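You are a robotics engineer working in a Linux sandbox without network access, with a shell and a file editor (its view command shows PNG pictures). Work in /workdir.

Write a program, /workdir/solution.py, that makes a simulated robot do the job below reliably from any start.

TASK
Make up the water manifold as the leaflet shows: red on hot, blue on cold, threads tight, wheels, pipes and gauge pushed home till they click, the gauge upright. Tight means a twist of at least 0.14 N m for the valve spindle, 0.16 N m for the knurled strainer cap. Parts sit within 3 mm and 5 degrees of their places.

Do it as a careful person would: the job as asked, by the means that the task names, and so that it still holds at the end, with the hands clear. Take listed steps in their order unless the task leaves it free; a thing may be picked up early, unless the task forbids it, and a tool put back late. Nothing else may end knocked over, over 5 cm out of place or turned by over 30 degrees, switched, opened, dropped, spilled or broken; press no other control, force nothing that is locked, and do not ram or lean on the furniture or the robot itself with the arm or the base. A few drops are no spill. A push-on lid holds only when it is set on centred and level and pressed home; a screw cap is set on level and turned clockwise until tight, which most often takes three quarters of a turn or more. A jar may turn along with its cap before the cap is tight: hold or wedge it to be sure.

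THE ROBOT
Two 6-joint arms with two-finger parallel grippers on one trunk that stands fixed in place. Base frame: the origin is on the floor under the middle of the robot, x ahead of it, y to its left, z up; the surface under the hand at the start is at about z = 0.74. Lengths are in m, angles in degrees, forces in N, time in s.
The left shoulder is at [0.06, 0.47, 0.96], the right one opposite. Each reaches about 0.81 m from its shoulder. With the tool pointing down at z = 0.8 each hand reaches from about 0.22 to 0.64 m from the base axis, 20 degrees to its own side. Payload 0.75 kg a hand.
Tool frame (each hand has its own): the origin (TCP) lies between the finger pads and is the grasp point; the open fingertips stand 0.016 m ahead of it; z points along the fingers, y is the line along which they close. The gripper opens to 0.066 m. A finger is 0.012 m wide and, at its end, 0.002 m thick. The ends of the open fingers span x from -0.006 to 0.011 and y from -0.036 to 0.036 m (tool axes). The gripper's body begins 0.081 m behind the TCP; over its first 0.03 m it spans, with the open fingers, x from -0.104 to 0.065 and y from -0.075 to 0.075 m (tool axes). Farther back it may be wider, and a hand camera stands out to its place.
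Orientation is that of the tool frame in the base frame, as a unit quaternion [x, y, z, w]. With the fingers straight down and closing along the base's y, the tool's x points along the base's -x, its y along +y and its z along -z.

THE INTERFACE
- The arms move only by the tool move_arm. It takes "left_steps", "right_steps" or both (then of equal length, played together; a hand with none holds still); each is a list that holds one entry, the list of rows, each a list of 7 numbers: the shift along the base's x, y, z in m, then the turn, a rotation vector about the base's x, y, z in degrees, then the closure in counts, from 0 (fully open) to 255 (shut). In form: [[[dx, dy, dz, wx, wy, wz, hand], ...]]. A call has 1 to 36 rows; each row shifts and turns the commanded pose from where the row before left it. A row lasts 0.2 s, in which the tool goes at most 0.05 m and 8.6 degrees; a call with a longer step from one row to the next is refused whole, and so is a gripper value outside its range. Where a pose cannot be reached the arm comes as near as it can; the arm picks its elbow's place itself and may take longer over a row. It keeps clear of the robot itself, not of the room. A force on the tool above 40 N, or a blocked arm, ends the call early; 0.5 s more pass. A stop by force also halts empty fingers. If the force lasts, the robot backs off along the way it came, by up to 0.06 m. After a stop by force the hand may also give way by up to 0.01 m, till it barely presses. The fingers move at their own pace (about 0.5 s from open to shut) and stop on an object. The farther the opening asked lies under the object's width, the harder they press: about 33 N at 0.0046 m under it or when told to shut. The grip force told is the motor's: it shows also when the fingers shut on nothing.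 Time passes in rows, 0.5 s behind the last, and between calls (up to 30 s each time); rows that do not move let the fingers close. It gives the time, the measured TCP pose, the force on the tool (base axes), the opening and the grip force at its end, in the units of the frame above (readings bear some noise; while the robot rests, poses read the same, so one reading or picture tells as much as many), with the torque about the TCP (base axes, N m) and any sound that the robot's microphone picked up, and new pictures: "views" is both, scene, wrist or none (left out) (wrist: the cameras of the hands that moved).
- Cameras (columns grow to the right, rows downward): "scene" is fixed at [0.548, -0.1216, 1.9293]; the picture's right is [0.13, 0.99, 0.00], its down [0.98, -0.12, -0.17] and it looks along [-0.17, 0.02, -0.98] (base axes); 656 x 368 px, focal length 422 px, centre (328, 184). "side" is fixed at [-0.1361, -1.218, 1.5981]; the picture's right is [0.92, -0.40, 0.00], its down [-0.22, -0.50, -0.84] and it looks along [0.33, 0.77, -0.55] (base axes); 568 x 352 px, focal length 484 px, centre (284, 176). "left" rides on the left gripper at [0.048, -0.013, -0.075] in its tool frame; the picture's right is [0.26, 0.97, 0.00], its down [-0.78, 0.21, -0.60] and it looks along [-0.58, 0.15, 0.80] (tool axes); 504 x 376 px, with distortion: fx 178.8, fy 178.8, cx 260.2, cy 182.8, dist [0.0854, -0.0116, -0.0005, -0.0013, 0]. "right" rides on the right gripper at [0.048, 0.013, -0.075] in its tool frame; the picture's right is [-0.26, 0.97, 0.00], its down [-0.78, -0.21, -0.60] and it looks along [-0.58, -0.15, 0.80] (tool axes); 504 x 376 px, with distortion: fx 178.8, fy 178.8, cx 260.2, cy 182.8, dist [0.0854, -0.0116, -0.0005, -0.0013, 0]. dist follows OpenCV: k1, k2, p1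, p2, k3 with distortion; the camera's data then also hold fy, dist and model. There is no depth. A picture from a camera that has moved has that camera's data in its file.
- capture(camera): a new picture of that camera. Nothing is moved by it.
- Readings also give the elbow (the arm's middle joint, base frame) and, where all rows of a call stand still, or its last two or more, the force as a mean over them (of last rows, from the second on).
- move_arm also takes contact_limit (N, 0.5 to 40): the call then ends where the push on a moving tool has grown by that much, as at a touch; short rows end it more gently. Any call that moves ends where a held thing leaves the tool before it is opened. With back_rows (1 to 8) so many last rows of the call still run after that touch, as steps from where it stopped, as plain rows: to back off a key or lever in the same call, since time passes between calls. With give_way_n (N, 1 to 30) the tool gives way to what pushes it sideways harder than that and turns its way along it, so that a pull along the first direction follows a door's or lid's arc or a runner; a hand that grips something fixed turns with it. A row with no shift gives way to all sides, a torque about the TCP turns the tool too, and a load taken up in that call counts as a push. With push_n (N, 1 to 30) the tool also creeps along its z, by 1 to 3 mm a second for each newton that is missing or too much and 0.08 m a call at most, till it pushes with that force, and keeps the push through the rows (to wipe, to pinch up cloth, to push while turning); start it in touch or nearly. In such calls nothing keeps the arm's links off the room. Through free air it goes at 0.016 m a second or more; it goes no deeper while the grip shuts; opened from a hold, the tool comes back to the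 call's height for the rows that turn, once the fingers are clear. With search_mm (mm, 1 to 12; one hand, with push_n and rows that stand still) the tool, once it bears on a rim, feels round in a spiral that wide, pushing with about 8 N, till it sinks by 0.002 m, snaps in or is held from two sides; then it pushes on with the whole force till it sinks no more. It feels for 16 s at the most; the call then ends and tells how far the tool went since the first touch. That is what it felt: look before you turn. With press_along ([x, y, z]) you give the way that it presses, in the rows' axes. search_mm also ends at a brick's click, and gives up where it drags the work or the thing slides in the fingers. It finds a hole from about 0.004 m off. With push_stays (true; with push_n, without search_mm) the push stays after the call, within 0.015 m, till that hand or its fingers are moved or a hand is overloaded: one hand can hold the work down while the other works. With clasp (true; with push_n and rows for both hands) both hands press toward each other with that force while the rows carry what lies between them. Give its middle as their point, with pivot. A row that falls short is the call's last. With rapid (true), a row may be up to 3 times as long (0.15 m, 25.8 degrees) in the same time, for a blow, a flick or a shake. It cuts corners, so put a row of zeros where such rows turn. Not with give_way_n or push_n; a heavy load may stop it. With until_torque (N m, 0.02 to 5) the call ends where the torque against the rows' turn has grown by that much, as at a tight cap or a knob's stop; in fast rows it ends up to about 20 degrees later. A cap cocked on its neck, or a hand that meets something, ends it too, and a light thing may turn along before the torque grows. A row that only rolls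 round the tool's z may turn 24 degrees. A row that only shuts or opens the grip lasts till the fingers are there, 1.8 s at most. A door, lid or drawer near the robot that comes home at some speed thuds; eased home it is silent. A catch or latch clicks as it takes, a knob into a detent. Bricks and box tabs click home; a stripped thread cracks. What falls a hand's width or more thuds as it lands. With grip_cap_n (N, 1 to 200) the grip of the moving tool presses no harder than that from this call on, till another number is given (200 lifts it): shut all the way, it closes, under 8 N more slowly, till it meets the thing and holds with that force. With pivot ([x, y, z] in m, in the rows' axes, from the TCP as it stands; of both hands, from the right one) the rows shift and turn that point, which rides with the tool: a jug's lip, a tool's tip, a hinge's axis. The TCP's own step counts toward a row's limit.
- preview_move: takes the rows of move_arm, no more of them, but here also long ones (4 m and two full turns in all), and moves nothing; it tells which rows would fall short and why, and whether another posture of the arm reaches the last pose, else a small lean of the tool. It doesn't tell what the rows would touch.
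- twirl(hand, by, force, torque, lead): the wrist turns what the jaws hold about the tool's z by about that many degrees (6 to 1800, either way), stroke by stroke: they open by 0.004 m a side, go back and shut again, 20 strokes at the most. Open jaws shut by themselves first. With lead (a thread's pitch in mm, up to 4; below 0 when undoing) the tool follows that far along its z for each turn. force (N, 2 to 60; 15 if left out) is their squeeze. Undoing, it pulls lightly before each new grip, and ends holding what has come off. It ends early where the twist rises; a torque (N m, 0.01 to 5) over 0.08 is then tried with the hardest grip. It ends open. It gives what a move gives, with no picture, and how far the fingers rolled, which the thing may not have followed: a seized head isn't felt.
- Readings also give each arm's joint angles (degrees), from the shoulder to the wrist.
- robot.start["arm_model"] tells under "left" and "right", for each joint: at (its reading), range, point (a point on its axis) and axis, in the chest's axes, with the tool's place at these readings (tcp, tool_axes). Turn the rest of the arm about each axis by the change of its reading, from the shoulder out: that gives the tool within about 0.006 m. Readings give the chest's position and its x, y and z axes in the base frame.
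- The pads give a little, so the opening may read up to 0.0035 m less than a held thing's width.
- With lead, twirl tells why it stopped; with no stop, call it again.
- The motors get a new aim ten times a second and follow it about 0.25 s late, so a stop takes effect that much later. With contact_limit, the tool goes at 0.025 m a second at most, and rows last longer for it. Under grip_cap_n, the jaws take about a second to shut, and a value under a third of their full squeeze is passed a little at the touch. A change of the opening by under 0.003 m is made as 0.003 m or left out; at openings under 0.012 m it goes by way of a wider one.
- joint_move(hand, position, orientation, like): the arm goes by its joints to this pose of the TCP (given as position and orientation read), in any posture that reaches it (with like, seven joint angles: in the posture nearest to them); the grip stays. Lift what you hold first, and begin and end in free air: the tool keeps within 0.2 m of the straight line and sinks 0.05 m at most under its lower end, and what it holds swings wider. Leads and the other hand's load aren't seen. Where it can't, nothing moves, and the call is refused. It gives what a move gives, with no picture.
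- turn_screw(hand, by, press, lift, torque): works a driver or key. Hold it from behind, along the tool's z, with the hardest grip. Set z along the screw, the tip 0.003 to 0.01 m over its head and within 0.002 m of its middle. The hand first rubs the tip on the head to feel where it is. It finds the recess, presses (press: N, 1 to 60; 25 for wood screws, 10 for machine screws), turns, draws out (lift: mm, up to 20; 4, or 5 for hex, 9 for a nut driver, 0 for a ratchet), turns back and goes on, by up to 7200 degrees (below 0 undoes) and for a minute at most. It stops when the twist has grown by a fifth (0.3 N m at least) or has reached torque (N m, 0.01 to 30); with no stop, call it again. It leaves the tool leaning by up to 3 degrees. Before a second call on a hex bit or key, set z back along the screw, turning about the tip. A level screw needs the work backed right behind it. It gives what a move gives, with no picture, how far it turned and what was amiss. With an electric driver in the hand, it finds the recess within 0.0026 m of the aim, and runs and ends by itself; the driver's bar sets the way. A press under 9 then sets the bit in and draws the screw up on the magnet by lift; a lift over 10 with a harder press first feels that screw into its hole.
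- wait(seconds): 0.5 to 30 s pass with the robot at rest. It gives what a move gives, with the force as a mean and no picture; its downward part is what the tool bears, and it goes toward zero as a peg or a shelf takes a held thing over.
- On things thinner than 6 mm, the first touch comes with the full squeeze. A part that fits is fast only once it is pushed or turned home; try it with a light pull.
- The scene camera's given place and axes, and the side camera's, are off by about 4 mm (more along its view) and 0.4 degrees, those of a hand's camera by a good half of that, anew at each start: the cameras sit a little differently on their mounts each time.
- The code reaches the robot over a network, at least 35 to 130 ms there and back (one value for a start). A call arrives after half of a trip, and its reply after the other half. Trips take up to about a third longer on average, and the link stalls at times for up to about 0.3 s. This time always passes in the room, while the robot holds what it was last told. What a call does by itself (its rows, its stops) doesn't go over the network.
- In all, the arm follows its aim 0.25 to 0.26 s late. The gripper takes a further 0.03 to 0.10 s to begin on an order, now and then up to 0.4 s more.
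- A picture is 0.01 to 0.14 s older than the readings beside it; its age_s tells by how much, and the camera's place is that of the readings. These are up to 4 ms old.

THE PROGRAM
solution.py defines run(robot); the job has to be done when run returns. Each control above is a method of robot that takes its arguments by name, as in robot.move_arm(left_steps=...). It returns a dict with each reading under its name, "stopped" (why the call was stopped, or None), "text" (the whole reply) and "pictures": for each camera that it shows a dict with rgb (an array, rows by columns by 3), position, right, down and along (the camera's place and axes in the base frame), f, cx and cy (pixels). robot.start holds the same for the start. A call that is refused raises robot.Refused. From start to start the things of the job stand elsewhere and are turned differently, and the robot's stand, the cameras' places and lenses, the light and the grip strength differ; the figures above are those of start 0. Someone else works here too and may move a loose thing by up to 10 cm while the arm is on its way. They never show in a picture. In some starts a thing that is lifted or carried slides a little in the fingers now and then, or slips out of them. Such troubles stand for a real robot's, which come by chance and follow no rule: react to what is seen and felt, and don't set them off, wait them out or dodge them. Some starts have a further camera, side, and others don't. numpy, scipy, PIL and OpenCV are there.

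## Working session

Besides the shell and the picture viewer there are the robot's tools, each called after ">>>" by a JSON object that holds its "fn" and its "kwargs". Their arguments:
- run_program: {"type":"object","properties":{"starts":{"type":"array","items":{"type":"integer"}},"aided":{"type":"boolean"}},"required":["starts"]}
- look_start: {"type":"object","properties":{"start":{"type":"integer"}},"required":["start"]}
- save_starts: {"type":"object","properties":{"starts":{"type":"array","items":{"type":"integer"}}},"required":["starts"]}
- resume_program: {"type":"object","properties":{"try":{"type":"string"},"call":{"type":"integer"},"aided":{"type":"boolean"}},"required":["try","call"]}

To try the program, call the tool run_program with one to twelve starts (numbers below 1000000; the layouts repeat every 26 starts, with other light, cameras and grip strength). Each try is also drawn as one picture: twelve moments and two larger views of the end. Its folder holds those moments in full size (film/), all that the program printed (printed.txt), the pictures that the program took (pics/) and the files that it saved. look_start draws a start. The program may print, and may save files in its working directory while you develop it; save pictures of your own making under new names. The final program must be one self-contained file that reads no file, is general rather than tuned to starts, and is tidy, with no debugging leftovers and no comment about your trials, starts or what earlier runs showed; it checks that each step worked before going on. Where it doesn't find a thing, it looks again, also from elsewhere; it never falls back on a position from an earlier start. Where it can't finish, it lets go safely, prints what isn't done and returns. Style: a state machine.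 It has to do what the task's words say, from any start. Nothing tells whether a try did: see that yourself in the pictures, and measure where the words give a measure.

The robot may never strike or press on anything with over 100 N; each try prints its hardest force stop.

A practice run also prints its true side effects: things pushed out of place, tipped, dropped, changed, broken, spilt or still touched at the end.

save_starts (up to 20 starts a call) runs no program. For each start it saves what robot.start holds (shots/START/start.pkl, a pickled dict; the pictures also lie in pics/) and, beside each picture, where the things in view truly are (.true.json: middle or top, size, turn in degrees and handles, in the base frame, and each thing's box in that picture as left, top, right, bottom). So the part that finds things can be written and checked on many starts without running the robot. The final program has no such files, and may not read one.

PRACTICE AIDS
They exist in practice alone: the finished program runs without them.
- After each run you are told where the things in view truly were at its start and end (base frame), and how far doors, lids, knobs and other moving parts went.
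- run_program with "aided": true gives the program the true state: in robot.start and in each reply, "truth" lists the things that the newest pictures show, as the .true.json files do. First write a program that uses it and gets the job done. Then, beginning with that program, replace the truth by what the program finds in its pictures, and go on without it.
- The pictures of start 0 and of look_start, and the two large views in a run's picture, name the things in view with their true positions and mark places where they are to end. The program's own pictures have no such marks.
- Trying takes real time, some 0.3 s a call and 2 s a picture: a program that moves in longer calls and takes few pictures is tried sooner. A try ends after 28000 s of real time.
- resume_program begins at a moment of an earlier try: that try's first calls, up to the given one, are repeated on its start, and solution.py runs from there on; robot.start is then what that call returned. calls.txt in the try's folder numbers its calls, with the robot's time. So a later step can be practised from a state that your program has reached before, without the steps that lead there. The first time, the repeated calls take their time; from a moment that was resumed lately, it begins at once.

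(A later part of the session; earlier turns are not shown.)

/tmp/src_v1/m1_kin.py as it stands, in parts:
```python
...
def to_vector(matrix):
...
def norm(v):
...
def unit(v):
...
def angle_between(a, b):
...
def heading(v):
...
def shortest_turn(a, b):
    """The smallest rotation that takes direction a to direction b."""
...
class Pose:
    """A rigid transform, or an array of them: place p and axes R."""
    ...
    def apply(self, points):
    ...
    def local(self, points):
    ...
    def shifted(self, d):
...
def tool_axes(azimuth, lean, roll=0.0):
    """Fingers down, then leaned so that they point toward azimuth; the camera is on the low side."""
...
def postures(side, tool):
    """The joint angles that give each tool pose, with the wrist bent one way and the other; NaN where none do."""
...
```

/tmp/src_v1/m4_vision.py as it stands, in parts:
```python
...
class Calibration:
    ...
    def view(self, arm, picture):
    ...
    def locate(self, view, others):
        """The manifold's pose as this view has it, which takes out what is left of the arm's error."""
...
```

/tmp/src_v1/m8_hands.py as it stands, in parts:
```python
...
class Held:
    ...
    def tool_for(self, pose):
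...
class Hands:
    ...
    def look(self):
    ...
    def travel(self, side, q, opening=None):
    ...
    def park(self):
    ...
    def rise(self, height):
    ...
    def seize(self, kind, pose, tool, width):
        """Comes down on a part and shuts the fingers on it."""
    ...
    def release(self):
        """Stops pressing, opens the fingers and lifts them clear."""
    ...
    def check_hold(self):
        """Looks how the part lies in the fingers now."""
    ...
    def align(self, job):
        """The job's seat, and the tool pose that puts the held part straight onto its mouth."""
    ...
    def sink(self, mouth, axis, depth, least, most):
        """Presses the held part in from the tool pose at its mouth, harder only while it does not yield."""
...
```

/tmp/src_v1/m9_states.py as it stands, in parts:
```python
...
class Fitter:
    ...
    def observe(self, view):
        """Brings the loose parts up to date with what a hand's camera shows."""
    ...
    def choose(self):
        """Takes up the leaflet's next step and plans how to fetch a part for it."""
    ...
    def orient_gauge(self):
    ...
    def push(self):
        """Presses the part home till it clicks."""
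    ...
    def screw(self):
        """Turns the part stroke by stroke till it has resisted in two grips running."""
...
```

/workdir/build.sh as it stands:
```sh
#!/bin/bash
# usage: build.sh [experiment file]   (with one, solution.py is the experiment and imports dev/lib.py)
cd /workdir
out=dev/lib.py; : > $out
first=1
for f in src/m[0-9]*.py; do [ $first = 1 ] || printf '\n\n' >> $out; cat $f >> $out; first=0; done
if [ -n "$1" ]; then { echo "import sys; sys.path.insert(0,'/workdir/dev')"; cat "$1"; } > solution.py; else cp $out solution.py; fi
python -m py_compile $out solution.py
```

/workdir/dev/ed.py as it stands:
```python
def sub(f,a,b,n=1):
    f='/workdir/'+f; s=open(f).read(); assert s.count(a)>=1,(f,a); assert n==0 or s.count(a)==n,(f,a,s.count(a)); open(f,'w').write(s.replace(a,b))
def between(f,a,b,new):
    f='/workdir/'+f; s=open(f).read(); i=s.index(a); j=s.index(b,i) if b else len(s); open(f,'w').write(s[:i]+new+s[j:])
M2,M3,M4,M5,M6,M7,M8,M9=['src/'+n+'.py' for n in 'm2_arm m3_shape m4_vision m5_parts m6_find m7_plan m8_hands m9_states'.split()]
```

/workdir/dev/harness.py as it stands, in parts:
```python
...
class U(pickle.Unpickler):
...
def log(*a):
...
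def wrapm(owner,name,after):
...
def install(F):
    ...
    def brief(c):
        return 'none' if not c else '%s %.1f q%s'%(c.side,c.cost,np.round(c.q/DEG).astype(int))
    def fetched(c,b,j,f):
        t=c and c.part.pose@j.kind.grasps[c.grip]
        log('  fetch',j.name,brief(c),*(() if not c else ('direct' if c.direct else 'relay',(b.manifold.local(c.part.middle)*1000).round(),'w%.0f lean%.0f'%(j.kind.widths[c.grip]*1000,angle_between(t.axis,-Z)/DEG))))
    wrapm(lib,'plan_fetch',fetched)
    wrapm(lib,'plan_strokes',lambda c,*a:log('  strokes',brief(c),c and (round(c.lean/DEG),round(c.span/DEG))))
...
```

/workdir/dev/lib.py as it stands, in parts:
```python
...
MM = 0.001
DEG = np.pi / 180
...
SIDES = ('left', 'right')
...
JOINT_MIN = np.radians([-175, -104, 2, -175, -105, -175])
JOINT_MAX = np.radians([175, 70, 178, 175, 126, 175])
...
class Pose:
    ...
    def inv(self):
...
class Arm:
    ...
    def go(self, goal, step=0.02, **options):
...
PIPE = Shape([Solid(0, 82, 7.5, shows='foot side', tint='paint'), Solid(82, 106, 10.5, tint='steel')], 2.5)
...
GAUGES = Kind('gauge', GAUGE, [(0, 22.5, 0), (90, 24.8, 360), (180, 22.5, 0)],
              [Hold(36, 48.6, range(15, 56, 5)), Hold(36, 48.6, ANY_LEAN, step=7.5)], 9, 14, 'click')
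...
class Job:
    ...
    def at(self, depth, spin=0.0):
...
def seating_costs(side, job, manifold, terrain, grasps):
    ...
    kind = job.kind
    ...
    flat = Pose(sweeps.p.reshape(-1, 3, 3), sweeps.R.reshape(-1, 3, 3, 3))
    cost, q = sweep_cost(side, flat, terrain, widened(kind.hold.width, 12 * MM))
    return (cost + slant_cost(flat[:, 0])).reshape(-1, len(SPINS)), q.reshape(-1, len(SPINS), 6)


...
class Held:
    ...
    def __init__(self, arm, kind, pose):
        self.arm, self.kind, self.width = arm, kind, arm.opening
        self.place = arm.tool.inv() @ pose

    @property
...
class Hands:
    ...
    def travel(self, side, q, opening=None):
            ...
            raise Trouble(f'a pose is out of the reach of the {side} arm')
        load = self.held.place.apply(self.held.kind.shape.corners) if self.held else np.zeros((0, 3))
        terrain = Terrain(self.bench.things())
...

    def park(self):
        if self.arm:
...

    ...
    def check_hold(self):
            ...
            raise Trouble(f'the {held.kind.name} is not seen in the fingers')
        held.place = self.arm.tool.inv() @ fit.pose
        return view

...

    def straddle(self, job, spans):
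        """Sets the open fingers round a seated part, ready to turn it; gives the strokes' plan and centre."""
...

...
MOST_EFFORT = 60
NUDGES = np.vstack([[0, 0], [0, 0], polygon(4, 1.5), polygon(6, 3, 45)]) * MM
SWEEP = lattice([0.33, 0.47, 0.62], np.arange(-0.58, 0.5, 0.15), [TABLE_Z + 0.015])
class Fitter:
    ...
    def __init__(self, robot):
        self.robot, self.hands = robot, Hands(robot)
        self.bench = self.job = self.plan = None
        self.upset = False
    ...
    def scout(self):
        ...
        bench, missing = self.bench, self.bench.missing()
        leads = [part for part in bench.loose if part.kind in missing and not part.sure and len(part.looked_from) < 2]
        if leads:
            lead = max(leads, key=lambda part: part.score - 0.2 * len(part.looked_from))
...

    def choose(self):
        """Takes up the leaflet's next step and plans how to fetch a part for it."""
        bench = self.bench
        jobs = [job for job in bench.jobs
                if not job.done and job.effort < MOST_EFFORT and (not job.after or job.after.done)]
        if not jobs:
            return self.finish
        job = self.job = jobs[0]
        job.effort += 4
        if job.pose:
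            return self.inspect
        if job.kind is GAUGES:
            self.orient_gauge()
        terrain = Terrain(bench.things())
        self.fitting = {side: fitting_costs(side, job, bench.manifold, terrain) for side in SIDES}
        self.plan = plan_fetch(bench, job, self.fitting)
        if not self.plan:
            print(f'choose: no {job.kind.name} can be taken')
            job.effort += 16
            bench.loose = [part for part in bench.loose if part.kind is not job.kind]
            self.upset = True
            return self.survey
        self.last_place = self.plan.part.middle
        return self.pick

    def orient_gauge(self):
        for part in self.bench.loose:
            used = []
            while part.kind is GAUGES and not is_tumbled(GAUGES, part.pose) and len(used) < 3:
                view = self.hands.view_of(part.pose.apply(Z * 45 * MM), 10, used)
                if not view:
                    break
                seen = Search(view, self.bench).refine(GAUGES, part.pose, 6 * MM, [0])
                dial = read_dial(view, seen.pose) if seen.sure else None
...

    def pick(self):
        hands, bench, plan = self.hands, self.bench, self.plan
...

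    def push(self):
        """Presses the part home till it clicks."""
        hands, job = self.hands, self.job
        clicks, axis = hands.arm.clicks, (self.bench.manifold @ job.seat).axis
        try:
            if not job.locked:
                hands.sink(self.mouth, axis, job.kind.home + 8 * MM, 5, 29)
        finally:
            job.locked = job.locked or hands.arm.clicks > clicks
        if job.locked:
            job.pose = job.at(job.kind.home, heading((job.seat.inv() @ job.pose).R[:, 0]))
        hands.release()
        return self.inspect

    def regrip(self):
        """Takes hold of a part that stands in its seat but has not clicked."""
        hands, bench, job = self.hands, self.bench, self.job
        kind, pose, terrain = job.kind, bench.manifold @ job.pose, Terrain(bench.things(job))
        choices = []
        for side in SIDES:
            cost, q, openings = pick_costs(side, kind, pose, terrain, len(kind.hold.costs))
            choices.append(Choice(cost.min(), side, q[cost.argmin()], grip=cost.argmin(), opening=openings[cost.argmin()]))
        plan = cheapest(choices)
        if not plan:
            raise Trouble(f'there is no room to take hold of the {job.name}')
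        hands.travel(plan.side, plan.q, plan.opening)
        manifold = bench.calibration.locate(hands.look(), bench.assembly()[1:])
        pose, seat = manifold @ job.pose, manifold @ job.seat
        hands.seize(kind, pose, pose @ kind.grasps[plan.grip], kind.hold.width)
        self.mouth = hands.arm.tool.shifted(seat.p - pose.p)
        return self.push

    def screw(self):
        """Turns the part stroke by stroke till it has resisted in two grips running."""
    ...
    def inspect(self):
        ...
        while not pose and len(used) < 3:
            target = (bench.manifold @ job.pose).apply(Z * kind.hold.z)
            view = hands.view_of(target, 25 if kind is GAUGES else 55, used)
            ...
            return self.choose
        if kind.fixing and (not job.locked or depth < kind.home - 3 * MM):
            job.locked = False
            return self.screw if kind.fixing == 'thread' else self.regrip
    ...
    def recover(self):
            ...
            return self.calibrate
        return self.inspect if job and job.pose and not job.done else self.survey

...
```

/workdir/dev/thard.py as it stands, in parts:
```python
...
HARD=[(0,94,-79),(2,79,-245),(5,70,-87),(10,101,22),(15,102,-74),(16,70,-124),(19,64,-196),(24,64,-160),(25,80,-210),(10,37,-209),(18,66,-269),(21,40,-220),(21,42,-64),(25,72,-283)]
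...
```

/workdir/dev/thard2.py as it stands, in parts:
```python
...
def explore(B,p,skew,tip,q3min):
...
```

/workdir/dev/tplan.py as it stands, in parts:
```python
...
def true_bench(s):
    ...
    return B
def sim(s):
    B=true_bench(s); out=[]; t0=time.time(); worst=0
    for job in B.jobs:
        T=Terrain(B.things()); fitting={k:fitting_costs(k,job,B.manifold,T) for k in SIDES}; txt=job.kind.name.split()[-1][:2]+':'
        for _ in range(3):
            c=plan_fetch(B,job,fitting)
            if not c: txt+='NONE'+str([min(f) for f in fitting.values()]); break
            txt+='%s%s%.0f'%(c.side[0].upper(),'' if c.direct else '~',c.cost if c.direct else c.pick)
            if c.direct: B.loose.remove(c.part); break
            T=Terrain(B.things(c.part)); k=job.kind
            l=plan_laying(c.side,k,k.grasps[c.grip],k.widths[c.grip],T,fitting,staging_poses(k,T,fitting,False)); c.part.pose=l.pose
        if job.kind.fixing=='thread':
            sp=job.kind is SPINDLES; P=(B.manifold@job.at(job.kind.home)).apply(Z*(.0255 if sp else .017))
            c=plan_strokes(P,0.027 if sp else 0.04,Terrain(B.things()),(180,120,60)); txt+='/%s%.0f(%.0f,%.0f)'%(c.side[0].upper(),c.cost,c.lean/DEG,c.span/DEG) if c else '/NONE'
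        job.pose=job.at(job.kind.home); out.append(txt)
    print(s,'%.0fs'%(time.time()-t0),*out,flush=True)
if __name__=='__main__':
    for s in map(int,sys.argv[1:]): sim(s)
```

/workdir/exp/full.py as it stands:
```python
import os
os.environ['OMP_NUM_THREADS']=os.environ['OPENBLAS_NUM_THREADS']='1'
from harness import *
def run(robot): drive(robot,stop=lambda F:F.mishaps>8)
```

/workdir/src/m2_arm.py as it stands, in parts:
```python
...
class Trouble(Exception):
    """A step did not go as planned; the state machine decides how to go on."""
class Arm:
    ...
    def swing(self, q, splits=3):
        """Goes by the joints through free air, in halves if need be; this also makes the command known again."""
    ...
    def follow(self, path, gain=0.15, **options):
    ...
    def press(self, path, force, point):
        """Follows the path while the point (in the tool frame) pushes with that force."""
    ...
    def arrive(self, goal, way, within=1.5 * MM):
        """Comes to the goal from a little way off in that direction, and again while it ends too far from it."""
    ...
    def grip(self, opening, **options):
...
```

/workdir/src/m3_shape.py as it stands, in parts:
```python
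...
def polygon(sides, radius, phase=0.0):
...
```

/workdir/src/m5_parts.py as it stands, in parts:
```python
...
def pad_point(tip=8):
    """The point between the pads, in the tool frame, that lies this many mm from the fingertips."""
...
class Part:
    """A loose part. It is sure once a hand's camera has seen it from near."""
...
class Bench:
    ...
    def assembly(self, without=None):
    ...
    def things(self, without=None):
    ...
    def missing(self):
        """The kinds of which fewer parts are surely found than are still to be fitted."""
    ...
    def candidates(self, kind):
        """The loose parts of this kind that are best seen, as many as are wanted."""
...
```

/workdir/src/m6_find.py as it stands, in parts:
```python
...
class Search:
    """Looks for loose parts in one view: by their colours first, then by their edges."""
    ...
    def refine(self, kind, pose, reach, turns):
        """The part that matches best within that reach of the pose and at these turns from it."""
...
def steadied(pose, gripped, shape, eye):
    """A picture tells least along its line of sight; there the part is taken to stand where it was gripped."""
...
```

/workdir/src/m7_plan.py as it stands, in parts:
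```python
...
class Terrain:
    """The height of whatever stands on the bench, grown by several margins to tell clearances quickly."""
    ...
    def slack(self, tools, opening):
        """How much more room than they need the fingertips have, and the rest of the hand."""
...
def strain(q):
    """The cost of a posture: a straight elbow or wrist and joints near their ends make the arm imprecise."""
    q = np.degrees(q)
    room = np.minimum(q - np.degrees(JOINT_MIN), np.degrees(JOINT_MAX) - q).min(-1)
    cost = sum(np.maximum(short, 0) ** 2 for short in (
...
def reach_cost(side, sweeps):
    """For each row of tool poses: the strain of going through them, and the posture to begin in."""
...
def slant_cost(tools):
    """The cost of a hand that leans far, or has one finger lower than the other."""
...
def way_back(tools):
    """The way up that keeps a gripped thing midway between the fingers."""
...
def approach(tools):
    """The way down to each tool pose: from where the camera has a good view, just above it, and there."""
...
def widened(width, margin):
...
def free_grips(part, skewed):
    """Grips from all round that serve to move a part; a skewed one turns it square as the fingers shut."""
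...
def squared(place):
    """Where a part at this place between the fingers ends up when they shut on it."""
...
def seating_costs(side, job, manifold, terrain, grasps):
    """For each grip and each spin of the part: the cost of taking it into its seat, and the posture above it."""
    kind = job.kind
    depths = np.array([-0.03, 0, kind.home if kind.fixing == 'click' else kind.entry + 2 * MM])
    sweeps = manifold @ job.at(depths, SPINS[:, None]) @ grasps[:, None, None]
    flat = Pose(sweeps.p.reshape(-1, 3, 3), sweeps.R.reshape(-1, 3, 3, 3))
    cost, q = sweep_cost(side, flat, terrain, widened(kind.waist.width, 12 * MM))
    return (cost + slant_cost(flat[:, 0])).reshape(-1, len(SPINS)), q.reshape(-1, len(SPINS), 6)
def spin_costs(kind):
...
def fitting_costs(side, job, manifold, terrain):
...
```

```bash
cd /workdir && python - <<'E'
import sys; sys.path.insert(0,'dev')
from ed import *
sub(M8,"kind.hold.width","kind.waist.width",0)
sub(M8,"        self.place = arm.tool.inv() @ pose\n","        self.place = self.gripped = squared(arm.tool.inv() @ pose)\n        self.stood = pose.axis[2] > 0.9\n")
between(M8,"        load = self.held.place","    def park(",'''        if opening is not None and opening < arm.opening - 1 * MM:
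            arm.grip(opening)
        load = self.held.place.apply(self.held.kind.shape.corners) if self.held else np.zeros((0, 3))
        for station in route(side, arm.q + arm.offset, q, Terrain(self.bench.things()), arm.opening, load):
            arm.swing(station - arm.offset)
        if opening is not None and opening > arm.opening + 1 * MM:
            arm.grip(opening)

''')
sub(M8,'''        held.place = self.arm.tool.inv() @ fit.pose
''','''        pose, gripped = fit.pose, self.arm.tool @ held.gripped
        if held.stood and norm(pose.p - gripped.p) < 4.5 * MM:
            pose = steadied(pose, gripped, held.kind.shape, view.pose.p)
        held.place = self.arm.tool.inv() @ pose
''')
sub(M8,'''    def straddle(self''','''    def offer(self, job, nudge):
        """Sets the held part lightly into its seat from just above, this far off where the picture puts it."""
        seat, mouth = self.align(job)
        across = unit(np.cross(seat.axis, np.cross(mouth.R[:, 1], seat.axis)))
        mouth = mouth.shifted(np.c_[np.cross(across, seat.axis), across] @ nudge)
        self.arm.go(mouth.shifted(seat.axis * 3 * MM), step=0.008)
        self.arm.follow([mouth.shifted(seat.axis * height * MM) for height in (2, 0, -1.5)], gain=0)
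        self.sink(mouth, seat.axis, job.kind.entry + 1 * MM, 2, 11)

    def straddle(self''')

sub(M9,"NUDGES = np.vstack([[0, 0], [0, 0], polygon(4, 1.5), polygon(6, 3, 45)]) * MM",
"NUDGES = np.array([[0, 0], [0, 0], [1.5, 0], [-1.5, 0], [0, 0], [0, 1.5], [0, -1.5], [3, 0], [-3, 0],\n                   [1.5, 1.5], [-1.5, -1.5], [1.5, -1.5], [-1.5, 1.5]]) * MM")
sub(M9,"self.bench = self.job = self.plan = None","self.bench = self.job = self.fitting = self.plan = self.part = self.mouth = None")
sub(M9,"        leads = [part for part in bench.loose if part.kind in missing and not part.sure and len(part.looked_from) < 2]\n",
"        leads = [part for part in bench.loose if not part.sure\n                 and len(part.looked_from) < (2 if part.kind in missing else part.score > 0.45)]\n")
between(M9,"    def choose(self):","    def orient_gauge(",'''    def choose(self):
        """Takes up the leaflet's next step and plans how to fetch a part for it.

        A part that later steps would shut in is fetched first, and laid ready if it is not yet due.
        """
        bench = self.bench
        jobs = [job for job in bench.jobs if not job.done and job.effort < MOST_EFFORT]
        due = [job for job in jobs if not job.after or job.after.done]
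        if not due:
            return self.finish
        if due[0].pose:
            self.job = due[0]
            return self.inspect
        first = {job.kind: job for job in reversed(jobs) if not job.pose}
        urgent = [part for kind, job in first.items() if job.effort < MOST_EFFORT / 2
                  for part in bench.candidates(kind) if gets_shut_in(bench, part)]
        job = self.job = first[urgent[0].kind] if urgent else due[0]
        job.effort += 4
        if job is due[0] and job.kind is GAUGES:
            self.orient_gauge()
        terrain = Terrain(bench.things())
        self.fitting = {side: fitting_costs(side, job, bench.manifold, terrain) for side in SIDES}
        self.plan = plan_fetch(bench, urgent[:1] or bench.candidates(job.kind), self.fitting, job is due[0])
        if not self.plan:
            print(f'choose: no {job.kind.name} can be taken')
            job.effort += 12
            bench.loose = [part for part in bench.loose if part.kind is not job.kind]
            self.upset = True
            return self.survey
        self.last_place = self.plan.part.middle
        return self.close_in

''')
between(M9,"    def pick(self):","    def push(self):",'''    def close_in(self):
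        """Brings the hand over the chosen part and sees that it lies as planned."""
        hands, bench, plan = self.hands, self.bench, self.plan
        planned = plan.part
        hands.travel(plan.side, plan.q, plan.opening)
        self.observe(hands.look())
        same = [part for part in bench.loose if part.kind is planned.kind and part.score > 0.35
                and norm(part.middle - planned.middle) < 8 * MM
                and angle_between(part.pose.axis, planned.pose.axis) < 12 * DEG]
        bench.loose = [part for part in bench.loose if part.sure or part in same]
        if not same:
            print(f'close_in: the {planned.kind.name} is not where it was')
            return self.survey if bench.missing() else self.choose
        self.part = same[0]
        tool = self.as_planned(self.part.pose) @ plan.grasp
        tips, rest = Terrain(bench.things(self.part)).slack(tool, plan.opening)
        if tips < -1 * MM or rest < -2.5 * MM:
            return self.choose
        self.part.failed_grips.append(tool.R)
        hands.arm.go(tool.shifted(way_back(tool) * 0.025))
        return self.drag if plan.purpose == 'drag' else self.pick

    def as_planned(self, pose):
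        """The part's pose with the spin about its axis that the plan reckoned with."""
        planned = self.plan.part.pose
        return Pose(pose.p, shortest_turn(planned.axis, pose.axis) @ planned.R)

    def drag(self):
        """Draws the part along under the shut fingertips, to where it can be gripped."""
        hands, plan, part = self.hands, self.plan, self.part
        tool = self.as_planned(part.pose) @ plan.grasp
        hands.arm.go(tool.shifted(Z * 6 * MM))
        hands.arm.press([tool.shifted(plan.move * t) for t in np.clip(np.arange(-2, 15) / 14, 0, 1)], -4 * Z, pad_point(0))
        hands.arm.follow([hands.arm.tool], gain=0)
        hands.rise(0.04)
        self.bench.loose.remove(part)
        self.bench.loose.append(Part(part.kind, part.pose.shifted(0.85 * plan.move), 1.0, False))
        return self.scout

    def pick(self):
        hands, plan, kind = self.hands, self.plan, self.part.kind
        near = Search(hands.look(), self.bench).refine(kind, self.part.pose, 3 * MM, [0])
        if near.score < 0.3:
            raise Trouble(f'the {kind.name} is not between the fingers')
        pose = self.as_planned(near.pose)
        hands.seize(kind, near.pose if len(kind.spins) > 1 else pose, pose @ plan.grasp, plan.width)
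        self.bench.loose.remove(self.part)
        hands.rise(0.04)
        hands.check_hold()
        return self.insert if plan.purpose == 'insert' else self.lay

    def lay(self):
        """Sets the held part down where it can be taken with a better grip."""
        hands, bench, held = self.hands, self.bench, self.hands.held
        kind, terrain = held.kind, Terrain(bench.things())
        staging = staging_poses(kind, terrain, self.fitting, is_tumbled(kind, held.pose))
        plan = plan_laying(held.arm.side, kind, held.place, held.width, terrain, self.fitting, staging)
        if not plan:
            raise Trouble(f'there is no place to lay the {kind.name}')
        hands.travel(plan.side, plan.q)
        hands.check_hold()
        tool = held.tool_for(plan.pose)
        held.arm.go(tool.shifted(way_back(tool) * 0.015))
        held.arm.arrive(tool.shifted(Z * 2 * MM), Z, 2 * MM)
        held.arm.press([tool] * 2, -1.5 * Z, pad_point())
        bench.loose.append(Part(kind, plan.pose, 1.0, True))
        hands.release()
        return self.choose

    # Fitting it

    def insert(self):
        """Brings the held part over its seat and sets it in as deep as it goes without a thread or a click."""
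        hands, bench, job, held = self.hands, self.bench, self.job, self.hands.held
        arm, kind = held.arm, job.kind
        cost, q = seating_costs(arm.side, job, bench.manifold, Terrain(bench.things()), held.place.inv()[None])
        cost = cost[0] + spin_costs(kind)
        if not np.isfinite(cost.min()):
            return self.lay
        hands.travel(arm.side, q[0, cost.argmin()])
        for height in (12, 5):
            seat, mouth = hands.align(job)
            arm.go(mouth.shifted(seat.axis * height * MM), step=0.008)
        clicks = arm.clicks
        for nudge in NUDGES:
            hands.offer(job, nudge)
            for harder in (True, False):
                seat, self.mouth = hands.align(job)
                inside = seat.inv() @ held.pose
                depth = -inside.p[2] if norm(inside.p[:2]) < 6 * MM else 0
                job.locked = kind.fixing == 'click' and arm.clicks > clicks
                if job.locked or depth > kind.entry - 2 * MM:
                    job.pose = job.at(depth, heading(inside.R[:, 0]))
                    return self.push if kind.fixing == 'click' else self.let_go
                if not harder or depth < 3 * MM:
                    break
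                hands.sink(self.mouth, seat.axis, kind.entry + 1 * MM, 8, 20)
            arm.go(arm.tool.shifted(seat.axis * (5 * MM - inside.p[2])), step=0.005)
        raise Trouble(f'the {job.name} does not go in')

    def let_go(self):
        self.hands.release()
        return self.screw if self.job.kind.fixing == 'thread' else self.inspect

''')
between(M9,"    def push(self):","    def screw(self):",'''    def push(self):
        """Presses the part home, till it clicks if it is one that does."""
        hands, job = self.hands, self.job
        clicks, axis = hands.arm.clicks, (self.bench.manifold @ job.seat).axis
        try:
            if not job.locked:
                hands.sink(self.mouth, axis, job.kind.home + 8 * MM, 5, 29 if job.kind.fixing else 14)
        finally:
            job.locked = job.locked or hands.arm.clicks > clicks
        if job.locked:
            job.pose = job.at(job.kind.home, heading((job.seat.inv() @ job.pose).R[:, 0]))
        return self.let_go

    def regrip(self):
        """Takes hold of a part that stands in its seat but is not home."""
        hands, bench, job = self.hands, self.bench, self.job
        part, terrain = Part(job.kind, bench.manifold @ job.pose, 1.0, True), Terrain(bench.things(job))
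        plan = plan_direct(part, terrain, dict.fromkeys(SIDES, 0))
        if not plan:
            raise Trouble(f'there is no room to take hold of the {job.name}')
        hands.travel(plan.side, plan.q, plan.opening)
        manifold = bench.calibration.locate(hands.look(), bench.assembly()[1:])
        pose, seat = manifold @ job.pose, manifold @ job.seat
        tool = pose @ plan.grasp
        hands.arm.go(tool.shifted(way_back(tool) * 0.025))
        hands.seize(job.kind, pose, tool, plan.width)
        self.mouth = hands.arm.tool.shifted(seat.p - pose.p)
        return self.push

''')
sub(M9,".apply(Z * kind.hold.z)",".apply(kind.waist.centre)")
sub(M9,'''        if kind.fixing and (not job.locked or depth < kind.home - 3 * MM):
''','''        if (kind.fixing and not job.locked) or depth < kind.home - (5 if kind.shape is PIPE else 3) * MM:
''')
sub(M9,"        return self.inspect if job and job.pose and not job.done else self.survey","        return self.inspect if job and job.pose and not job.done else self.survey")
sub(M7,"kind.home if kind.fixing == 'click' else kind.entry + 2 * MM","kind.home if kind.fixing == 'click' else kind.entry + 2 * MM")
between('dev/harness.py',"    def fetched(","    wrapm(lib,'plan_fetch'",'''    def fetched(c,b,parts,f,d=True):
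        t=c and c.part.pose@c.grasp
        log('  fetch',F.job.name,brief(c),*(() if not c else (c.purpose,(b.manifold.local(c.part.middle)*1000).round(),'%s lean%.0f'%(c.move*1000 if c.purpose=='drag' else 'w%.0f skew%.0f'%(c.width*1000,90-angle_between(c.grasp.R[:,1],Z)/DEG),angle_between(t.axis,-Z)/DEG))))
''')
between('dev/tplan.py',"def sim(s):",None,'''def sim(s):
    B=true_bench(s); out=[]; t0=time.time()
    while any(not j.pose for j in B.jobs) and len(out)<40:
        due=[j for j in B.jobs if not j.pose]; first={j.kind:j for j in reversed(due)}
        urgent=[p for k,j in first.items() if j.effort<30 for p in B.candidates(k) if gets_shut_in(B,p)]
        job=first[urgent[0].kind] if urgent else due[0]; job.effort+=4; k=job.kind
        T=Terrain(B.things()); fitting={sd:fitting_costs(sd,job,B.manifold,T) for sd in SIDES}; txt=('!' if urgent else '')+k.name.split()[-1][:2]
        c=plan_fetch(B,urgent[:1] or B.candidates(k),fitting,job is due[0])
        if not c: out.append(txt+':NONE'+str([B.manifold.local(p.middle)*1000 for p in urgent[:1]])); break
        txt+='%s%s%.0f'%(c.side[0].upper(),dict(insert='',lay='~',drag='>')[c.purpose],c.cost)
        if c.purpose=='insert': B.loose.remove(c.part); job.pose=job.at(k.home)
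        elif c.purpose=='drag': txt+=str((c.move[:2]*1000).round()); c.part.pose=c.part.pose.shifted(.85*c.move)
        else:
            T=Terrain(B.things(c.part)); sk=90-angle_between(c.grasp.R[:,1],Z)/DEG
            if abs(sk)>6 or c.width!=k.waist.width: txt+='(w%.0f,sk%.0f)'%(c.width*1000,sk)
            c.part.pose=plan_laying(c.side,k,squared(c.grasp.inv()),c.width,T,fitting,staging_poses(k,T,fitting,False)).pose
        out.append(txt)
    print(s,'%.0fs'%(time.time()-t0),*out,flush=True)
if __name__=='__main__':
    for s in map(int,sys.argv[1:]): sim(s)
''')
E
./build.sh exp/full.py; export OMP_NUM_THREADS=1 OPENBLAS_NUM_THREADS=1; cat dev/tdet.py | head -12; (python dev/tplan.py 0 2 5 10 15 16 > /tmp/h0 2>&1 & python dev/tplan.py 18 19 21 24 25 > /tmp/h1 2>&1; wait); cat /tmp/h0 /tmp/h1
```

```text
from recs import *
from truthy import *
import time
KINDS=[SPINDLES,*WHEELS.values(),STRAINERS,CAPS,GAUGES,*PIPES.values()]
def kind_of(t):
    n=t['name']; c=n.split()[0]
    return SPINDLES if 'spindle' in n else WHEELS[c] if 'wheel' in n else PIPES[c] if 'pipe' in n else STRAINERS if 'mesh' in n else CAPS if 'cap' in n else GAUGES if 'gauge' in n else None
def judge(found,tr,tol):
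    hit=[];false=[];left=[t for t in tr if kind_of(t)]
    for p in found:
        m=[t for t in left if kind_of(t) is p.kind and norm(p.middle-t['centre'])<tol]
        if m: left.remove(m[0]); hit.append((p,m[0]))
0 2s !wh:NONE[array([ 93.5, -78.5,  11. ])]
2 29s !gaR~13(w49,sk-15) spR6 spR6 spR~8 spL4 spR~8 spL4 whL1 whL~5 whR1 whL1 whL1 stR0 caR0 gaR3 piL2 piL4 piL1 piL1
5 21s !gaL~11(w49,sk11) spR4 spR5 spL8 spR~10 spL5 whL1 whL~7 whR3 whL1 whL1 stR0 caR0 gaR1 piL2 piL4 piL1 piL1
10 9s !whL>26[-16.  58.] !sp:NONE[array([  36.5, -209.3,   15. ])]
15 2s !wh:NONE[array([101.5, -74.5,  11. ])]
16 31s !whL>26[ 0. 60.] !whL~11(w36,sk6) spL5 spL6 spR~8 spL4 spR~8 spL4 whL1 whL6 whL1 whL2 stR0 caR0 gaR0 piL2 piL4 piL1 piL1
18 3s !sp:NONE[array([  65.58, -268.68,   12.  ])]
19 36s !gaL~10(w49,sk19) spL5 spL~8 spL4 spL~8 spL4 spR~9 spL4 whL1 whL1 whL1 whL1 stR0 caR0 gaR3 piL1 piL2 piL1 piL1
21 14s !spL>22[16. 58.] !sp:NONE[array([  39.7 , -219.53,   15.  ])]
24 3s !wh:NONE[array([  64.5, -160.5,   11. ])]
25 3s !ga:NONE[array([  79.5, -210.5,   22.5])]
```

```bash
cd /workdir && cat > dev/thard3.py <<'E'
from tplan import *
from thard import HARD
for s,x,y in [HARD[i] for i in map(int,sys.argv[1:])]:
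    B=true_bench(s); p=min(B.loose,key=lambda p:norm(B.manifold.local(p.middle)[:2]*1000-[x,y])); T=Terrain(B.things(p)); print(s,p.kind.name,x,y)
    for g in free_grips(p,True):
      for side in SIDES:
        tools=p.pose@g.grasps; sw=approach(tools); c,q=reach_cost(side,sw); c0,_=reach_cost(side,sw[:,2:]); k=np.flatnonzero(np.isfinite(c0+slant_cost(tools)))
        if not len(k): continue
        S=np.array([[np.concatenate(z) for z in zip(*[T.slack(sw[kk,i],widened(g.width,.01)) for kk in np.array_split(k,len(k)//300+1)])] for i in range(3)]).min(1)*1000
        j=S[2].argmax(); j2=S.min(0).argmax(); print('  ',side[0],round(g.width*1000),len(k),np.isfinite(c[k]).sum(),'best end',S[:,j],c[k[j]].round(1),'best all',S[:,j2],c[k[j2]].round(1))
E
export OMP_NUM_THREADS=1 OPENBLAS_NUM_THREADS=1; python dev/thard3.py 0 4 8 7 11
```

```text
0 blue wheel 94 -79
   r 36 255 239 best end [ -3.5  -22.59 -26.5 ] 5.8 best all [ -3.5  -22.59 -26.5 ] 5.8
   r 36 380 359 best end [  1.07 -12.51 -17.87] 4.0 best all [  1.07 -12.51 -17.87] 4.0
15 red wheel 102 -74
   l 36 185 160 best end [  4.5  -23.92 -29.81] 6.1 best all [  4.5  -23.92 -29.81] 6.1
   l 36 336 311 best end [  3.    -2.28 -17.88] 4.4 best all [  3.    -2.28 -17.88] 4.4
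25 gauge 80 -210
   r 49 332 319 best end [15.75  3.98 -3.5 ] 4.4 best all [15.75  3.98 -3.5 ] 4.4
   r 49 407 393 best end [19.    6.54 -1.  ] 4.2 best all [19.    6.54 -1.  ] 4.2
24 red wheel 64 -160
   r 36 311 304 best end [  2.61 -12.84 -28.29] 4.5 best all [  2.61 -12.84 -28.29] 4.5
   r 36 441 434 best end [ 10.5   -1.   -15.76] 3.8 best all [ 10.5   -1.   -15.76] 3.8
21 spindle 40 -220
   l 25 782 756 best end [ -4.14 -25.42 -34.  ] 4.2 best all [ -4.14 -25.42 -34.  ] 4.2
   r 25 1206 1191 best end [  0.12 -22.21 -38.12] 4.4 best all [  0.12 -22.21 -38.12] 4.4
   l 25 830 803 best end [  0.51 -20.18 -32.03] 4.5 best all [  0.51 -20.18 -32.03] 4.5
   r 25 1267 1255 best end [  1.23 -19.54 -35.45] 3.9 best all [  1.23 -19.54 -35.45] 3.9
   r 7 61 61 best end [ 6.35 -1.   -3.  ] 4.7 best all [ 6.35 -1.   -3.  ] 4.7
   l 46 20 20 best end [-15.68 -47.23 -70.27] 3.3 best all [-15.68 -47.23 -70.27] 3.3
   r 46 421 421 best end [-13.16 -37.56 -64.77] 2.3 best all [-13.16 -37.56 -64.77] 2.3
```

```bash
cd /workdir && cat > /tmp/t.py <<'E'
import sys; sys.path.insert(0,'dev')
from tplan import *
B=true_bench(0); p=min(B.loose,key=lambda p:norm(B.manifold.local(p.middle)[:2]*1000-[94,-79])); T=Terrain(B.things(p)); print(p.middle)
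g=list(free_grips(p,True))[1]; t=p.pose@g.grasps; print(len(t.p))
A=tool_axes(58*DEG,38*DEG,-12*DEG); k=((t.R-A)**2).sum((1,2)).argmin(); print(to_vector(t.R[k]@A.T)/DEG,t.p[k],postures('right',t[k])/DEG,strain(postures('right',t[k])),T.slack(t[k],.0465))
import thard2
print(thard2.explore(B,p,12,5,20))
t=Pose(p.pose.apply(Z*16*MM)-A@pad_point(5),A); print(t.p,postures('right',t)/DEG,np.array(T.slack(t,.0465))*1000)
E
python /tmp/t.py
```

```text
[ 0.61 -0.02  0.75]
31500
[ 1.82  1.09 -0.35] [ 0.61 -0.03  0.77] [[  34.7    68.79   39.12   25.47   38.71  -49.56]
 [  34.7    68.79   39.12 -154.53  -38.71  130.44]] [inf inf] (np.float64(0.005160593509674072), np.float64(-1.0256767272949323e-05))
(np.float64(0.5), 'r', 'z16', array([ 58.,  38., -12.]), 'skew 7 q3 38 q5 40', array([ 30.,  47., -51.]), array([  24., -113.,   43.]))
[ 0.6  -0.03  0.77] [[  35.23   68.75   38.66   22.26   38.98  -47.95]
 [  35.23   68.75   38.66 -157.74  -38.98  132.05]] [4.95 0.5 ]
```

```bash
cd /workdir && python - <<'E'
import sys; sys.path.insert(0,'dev')
from ed import *
sub(M7,"room = np.minimum(q - np.degrees(JOINT_MIN), np.degrees(JOINT_MAX) - q).min(-1)","room = (np.minimum(q - np.degrees(JOINT_MIN), np.degrees(JOINT_MAX) - q) * [1, 3, 1, 1, 1, 1]).min(-1)")
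E
./build.sh exp/full.py; export OMP_NUM_THREADS=1 OPENBLAS_NUM_THREADS=1; (python dev/tplan.py 0 2 5 10 15 16 > /tmp/h0 2>&1 & python dev/tplan.py 18 19 21 24 25 > /tmp/h1 2>&1; wait); cat /tmp/h0 /tmp/h1
```

```text
0 13s !whR>26[ -0. -60.] !whR~11 spR5 spR6 spR7 spR~9 spR4 whL1 whL1 whR1 whR1 stR0 caR0 gaR1 piL2 piL2 piL5 piL~5 piR1
2 27s !gaR~11(w49,sk-14) spR6 spR6 spR~8 spL4 spR~8 spL4 whL1 whL~5 whR1 whL1 whL1 stR0 caR0 gaR3 piL2 piL4 piL1 piL1
5 21s !gaL~9(w49,sk10) spR4 spR5 spL6 spR~10 spL5 whL1 whL~7 whR3 whL1 whL1 stR0 caR0 gaR1 piL2 piL4 piL1 piL1
10 41s !whL~16(w36,sk-13) !spR>33[ 16. -58.] !spR~19(w46,sk-82) spR4 spL5 spR5 spR~8 spR4 whR1 whL1 whL~4 whR1 whL~4 whR1 stR0 caR0 gaR3 piL2 piL2 piL4 piL~5 piR1
15 22s !whL>23[-16.  58.] !whL~16 spR5 spR8 spR~8 spR4 spR~10 spL5 whL1 whL1 whL~4 whR1 whL1 stR0 caR0 gaR1 piL2 piL1 piL7 piL1
16 17s !whL~21(w36,sk19) spL5 spL5 spR8 spR~8 spL4 whL1 whL6 whL1 whL2 stR0 caR0 gaR0 piL2 piL4 piL1 piL1
18 16s !spR>32[ 16. -58.] spR5 spR7 spR~9 spL5 spR~21(w7,sk-8) spL5 whL1 whR2 whL1 whL1 stR0 caR0 gaR5 piL2 piL4 piL1 piL1
19 33s !gaL~9(w49,sk17) spL5 spL~8 spL4 spL~8 spL4 spR~9 spL4 whL1 whL1 whL1 whL1 stR0 caR0 gaR3 piL1 piL2 piL1 piL1
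21 34s !spL>22[16. 58.] !spR~26(w7,sk18) spR4 spL6 spR~8 spL4 spL~17(w46,sk86) spL4 whL1 whL1 whL1 whL1 stR0 caR0 gaR1 piL2 piL2 piL1 piL1
24 18s !whR>33[ 16. -58.] !whR~14(w36,sk-9) spR4 spL4 spR5 spR~9 spL4 whR2 whL1 whL~5 whR1 whL1 stR0 caR0 gaR0 piL3 piL2 piL8 piL1
25 30s !gaR~12(w49,sk-6) !spR>29[ -0. -60.] !spR~19(w25,sk-17) spL5 spR5 spR~8 spL4 spR~11(w7,sk-0) spL4 whL1 whL~5 whR1 whL1 whL1 stR0 caR0 gaR4 piL2 piL4 piL1 piL1
```

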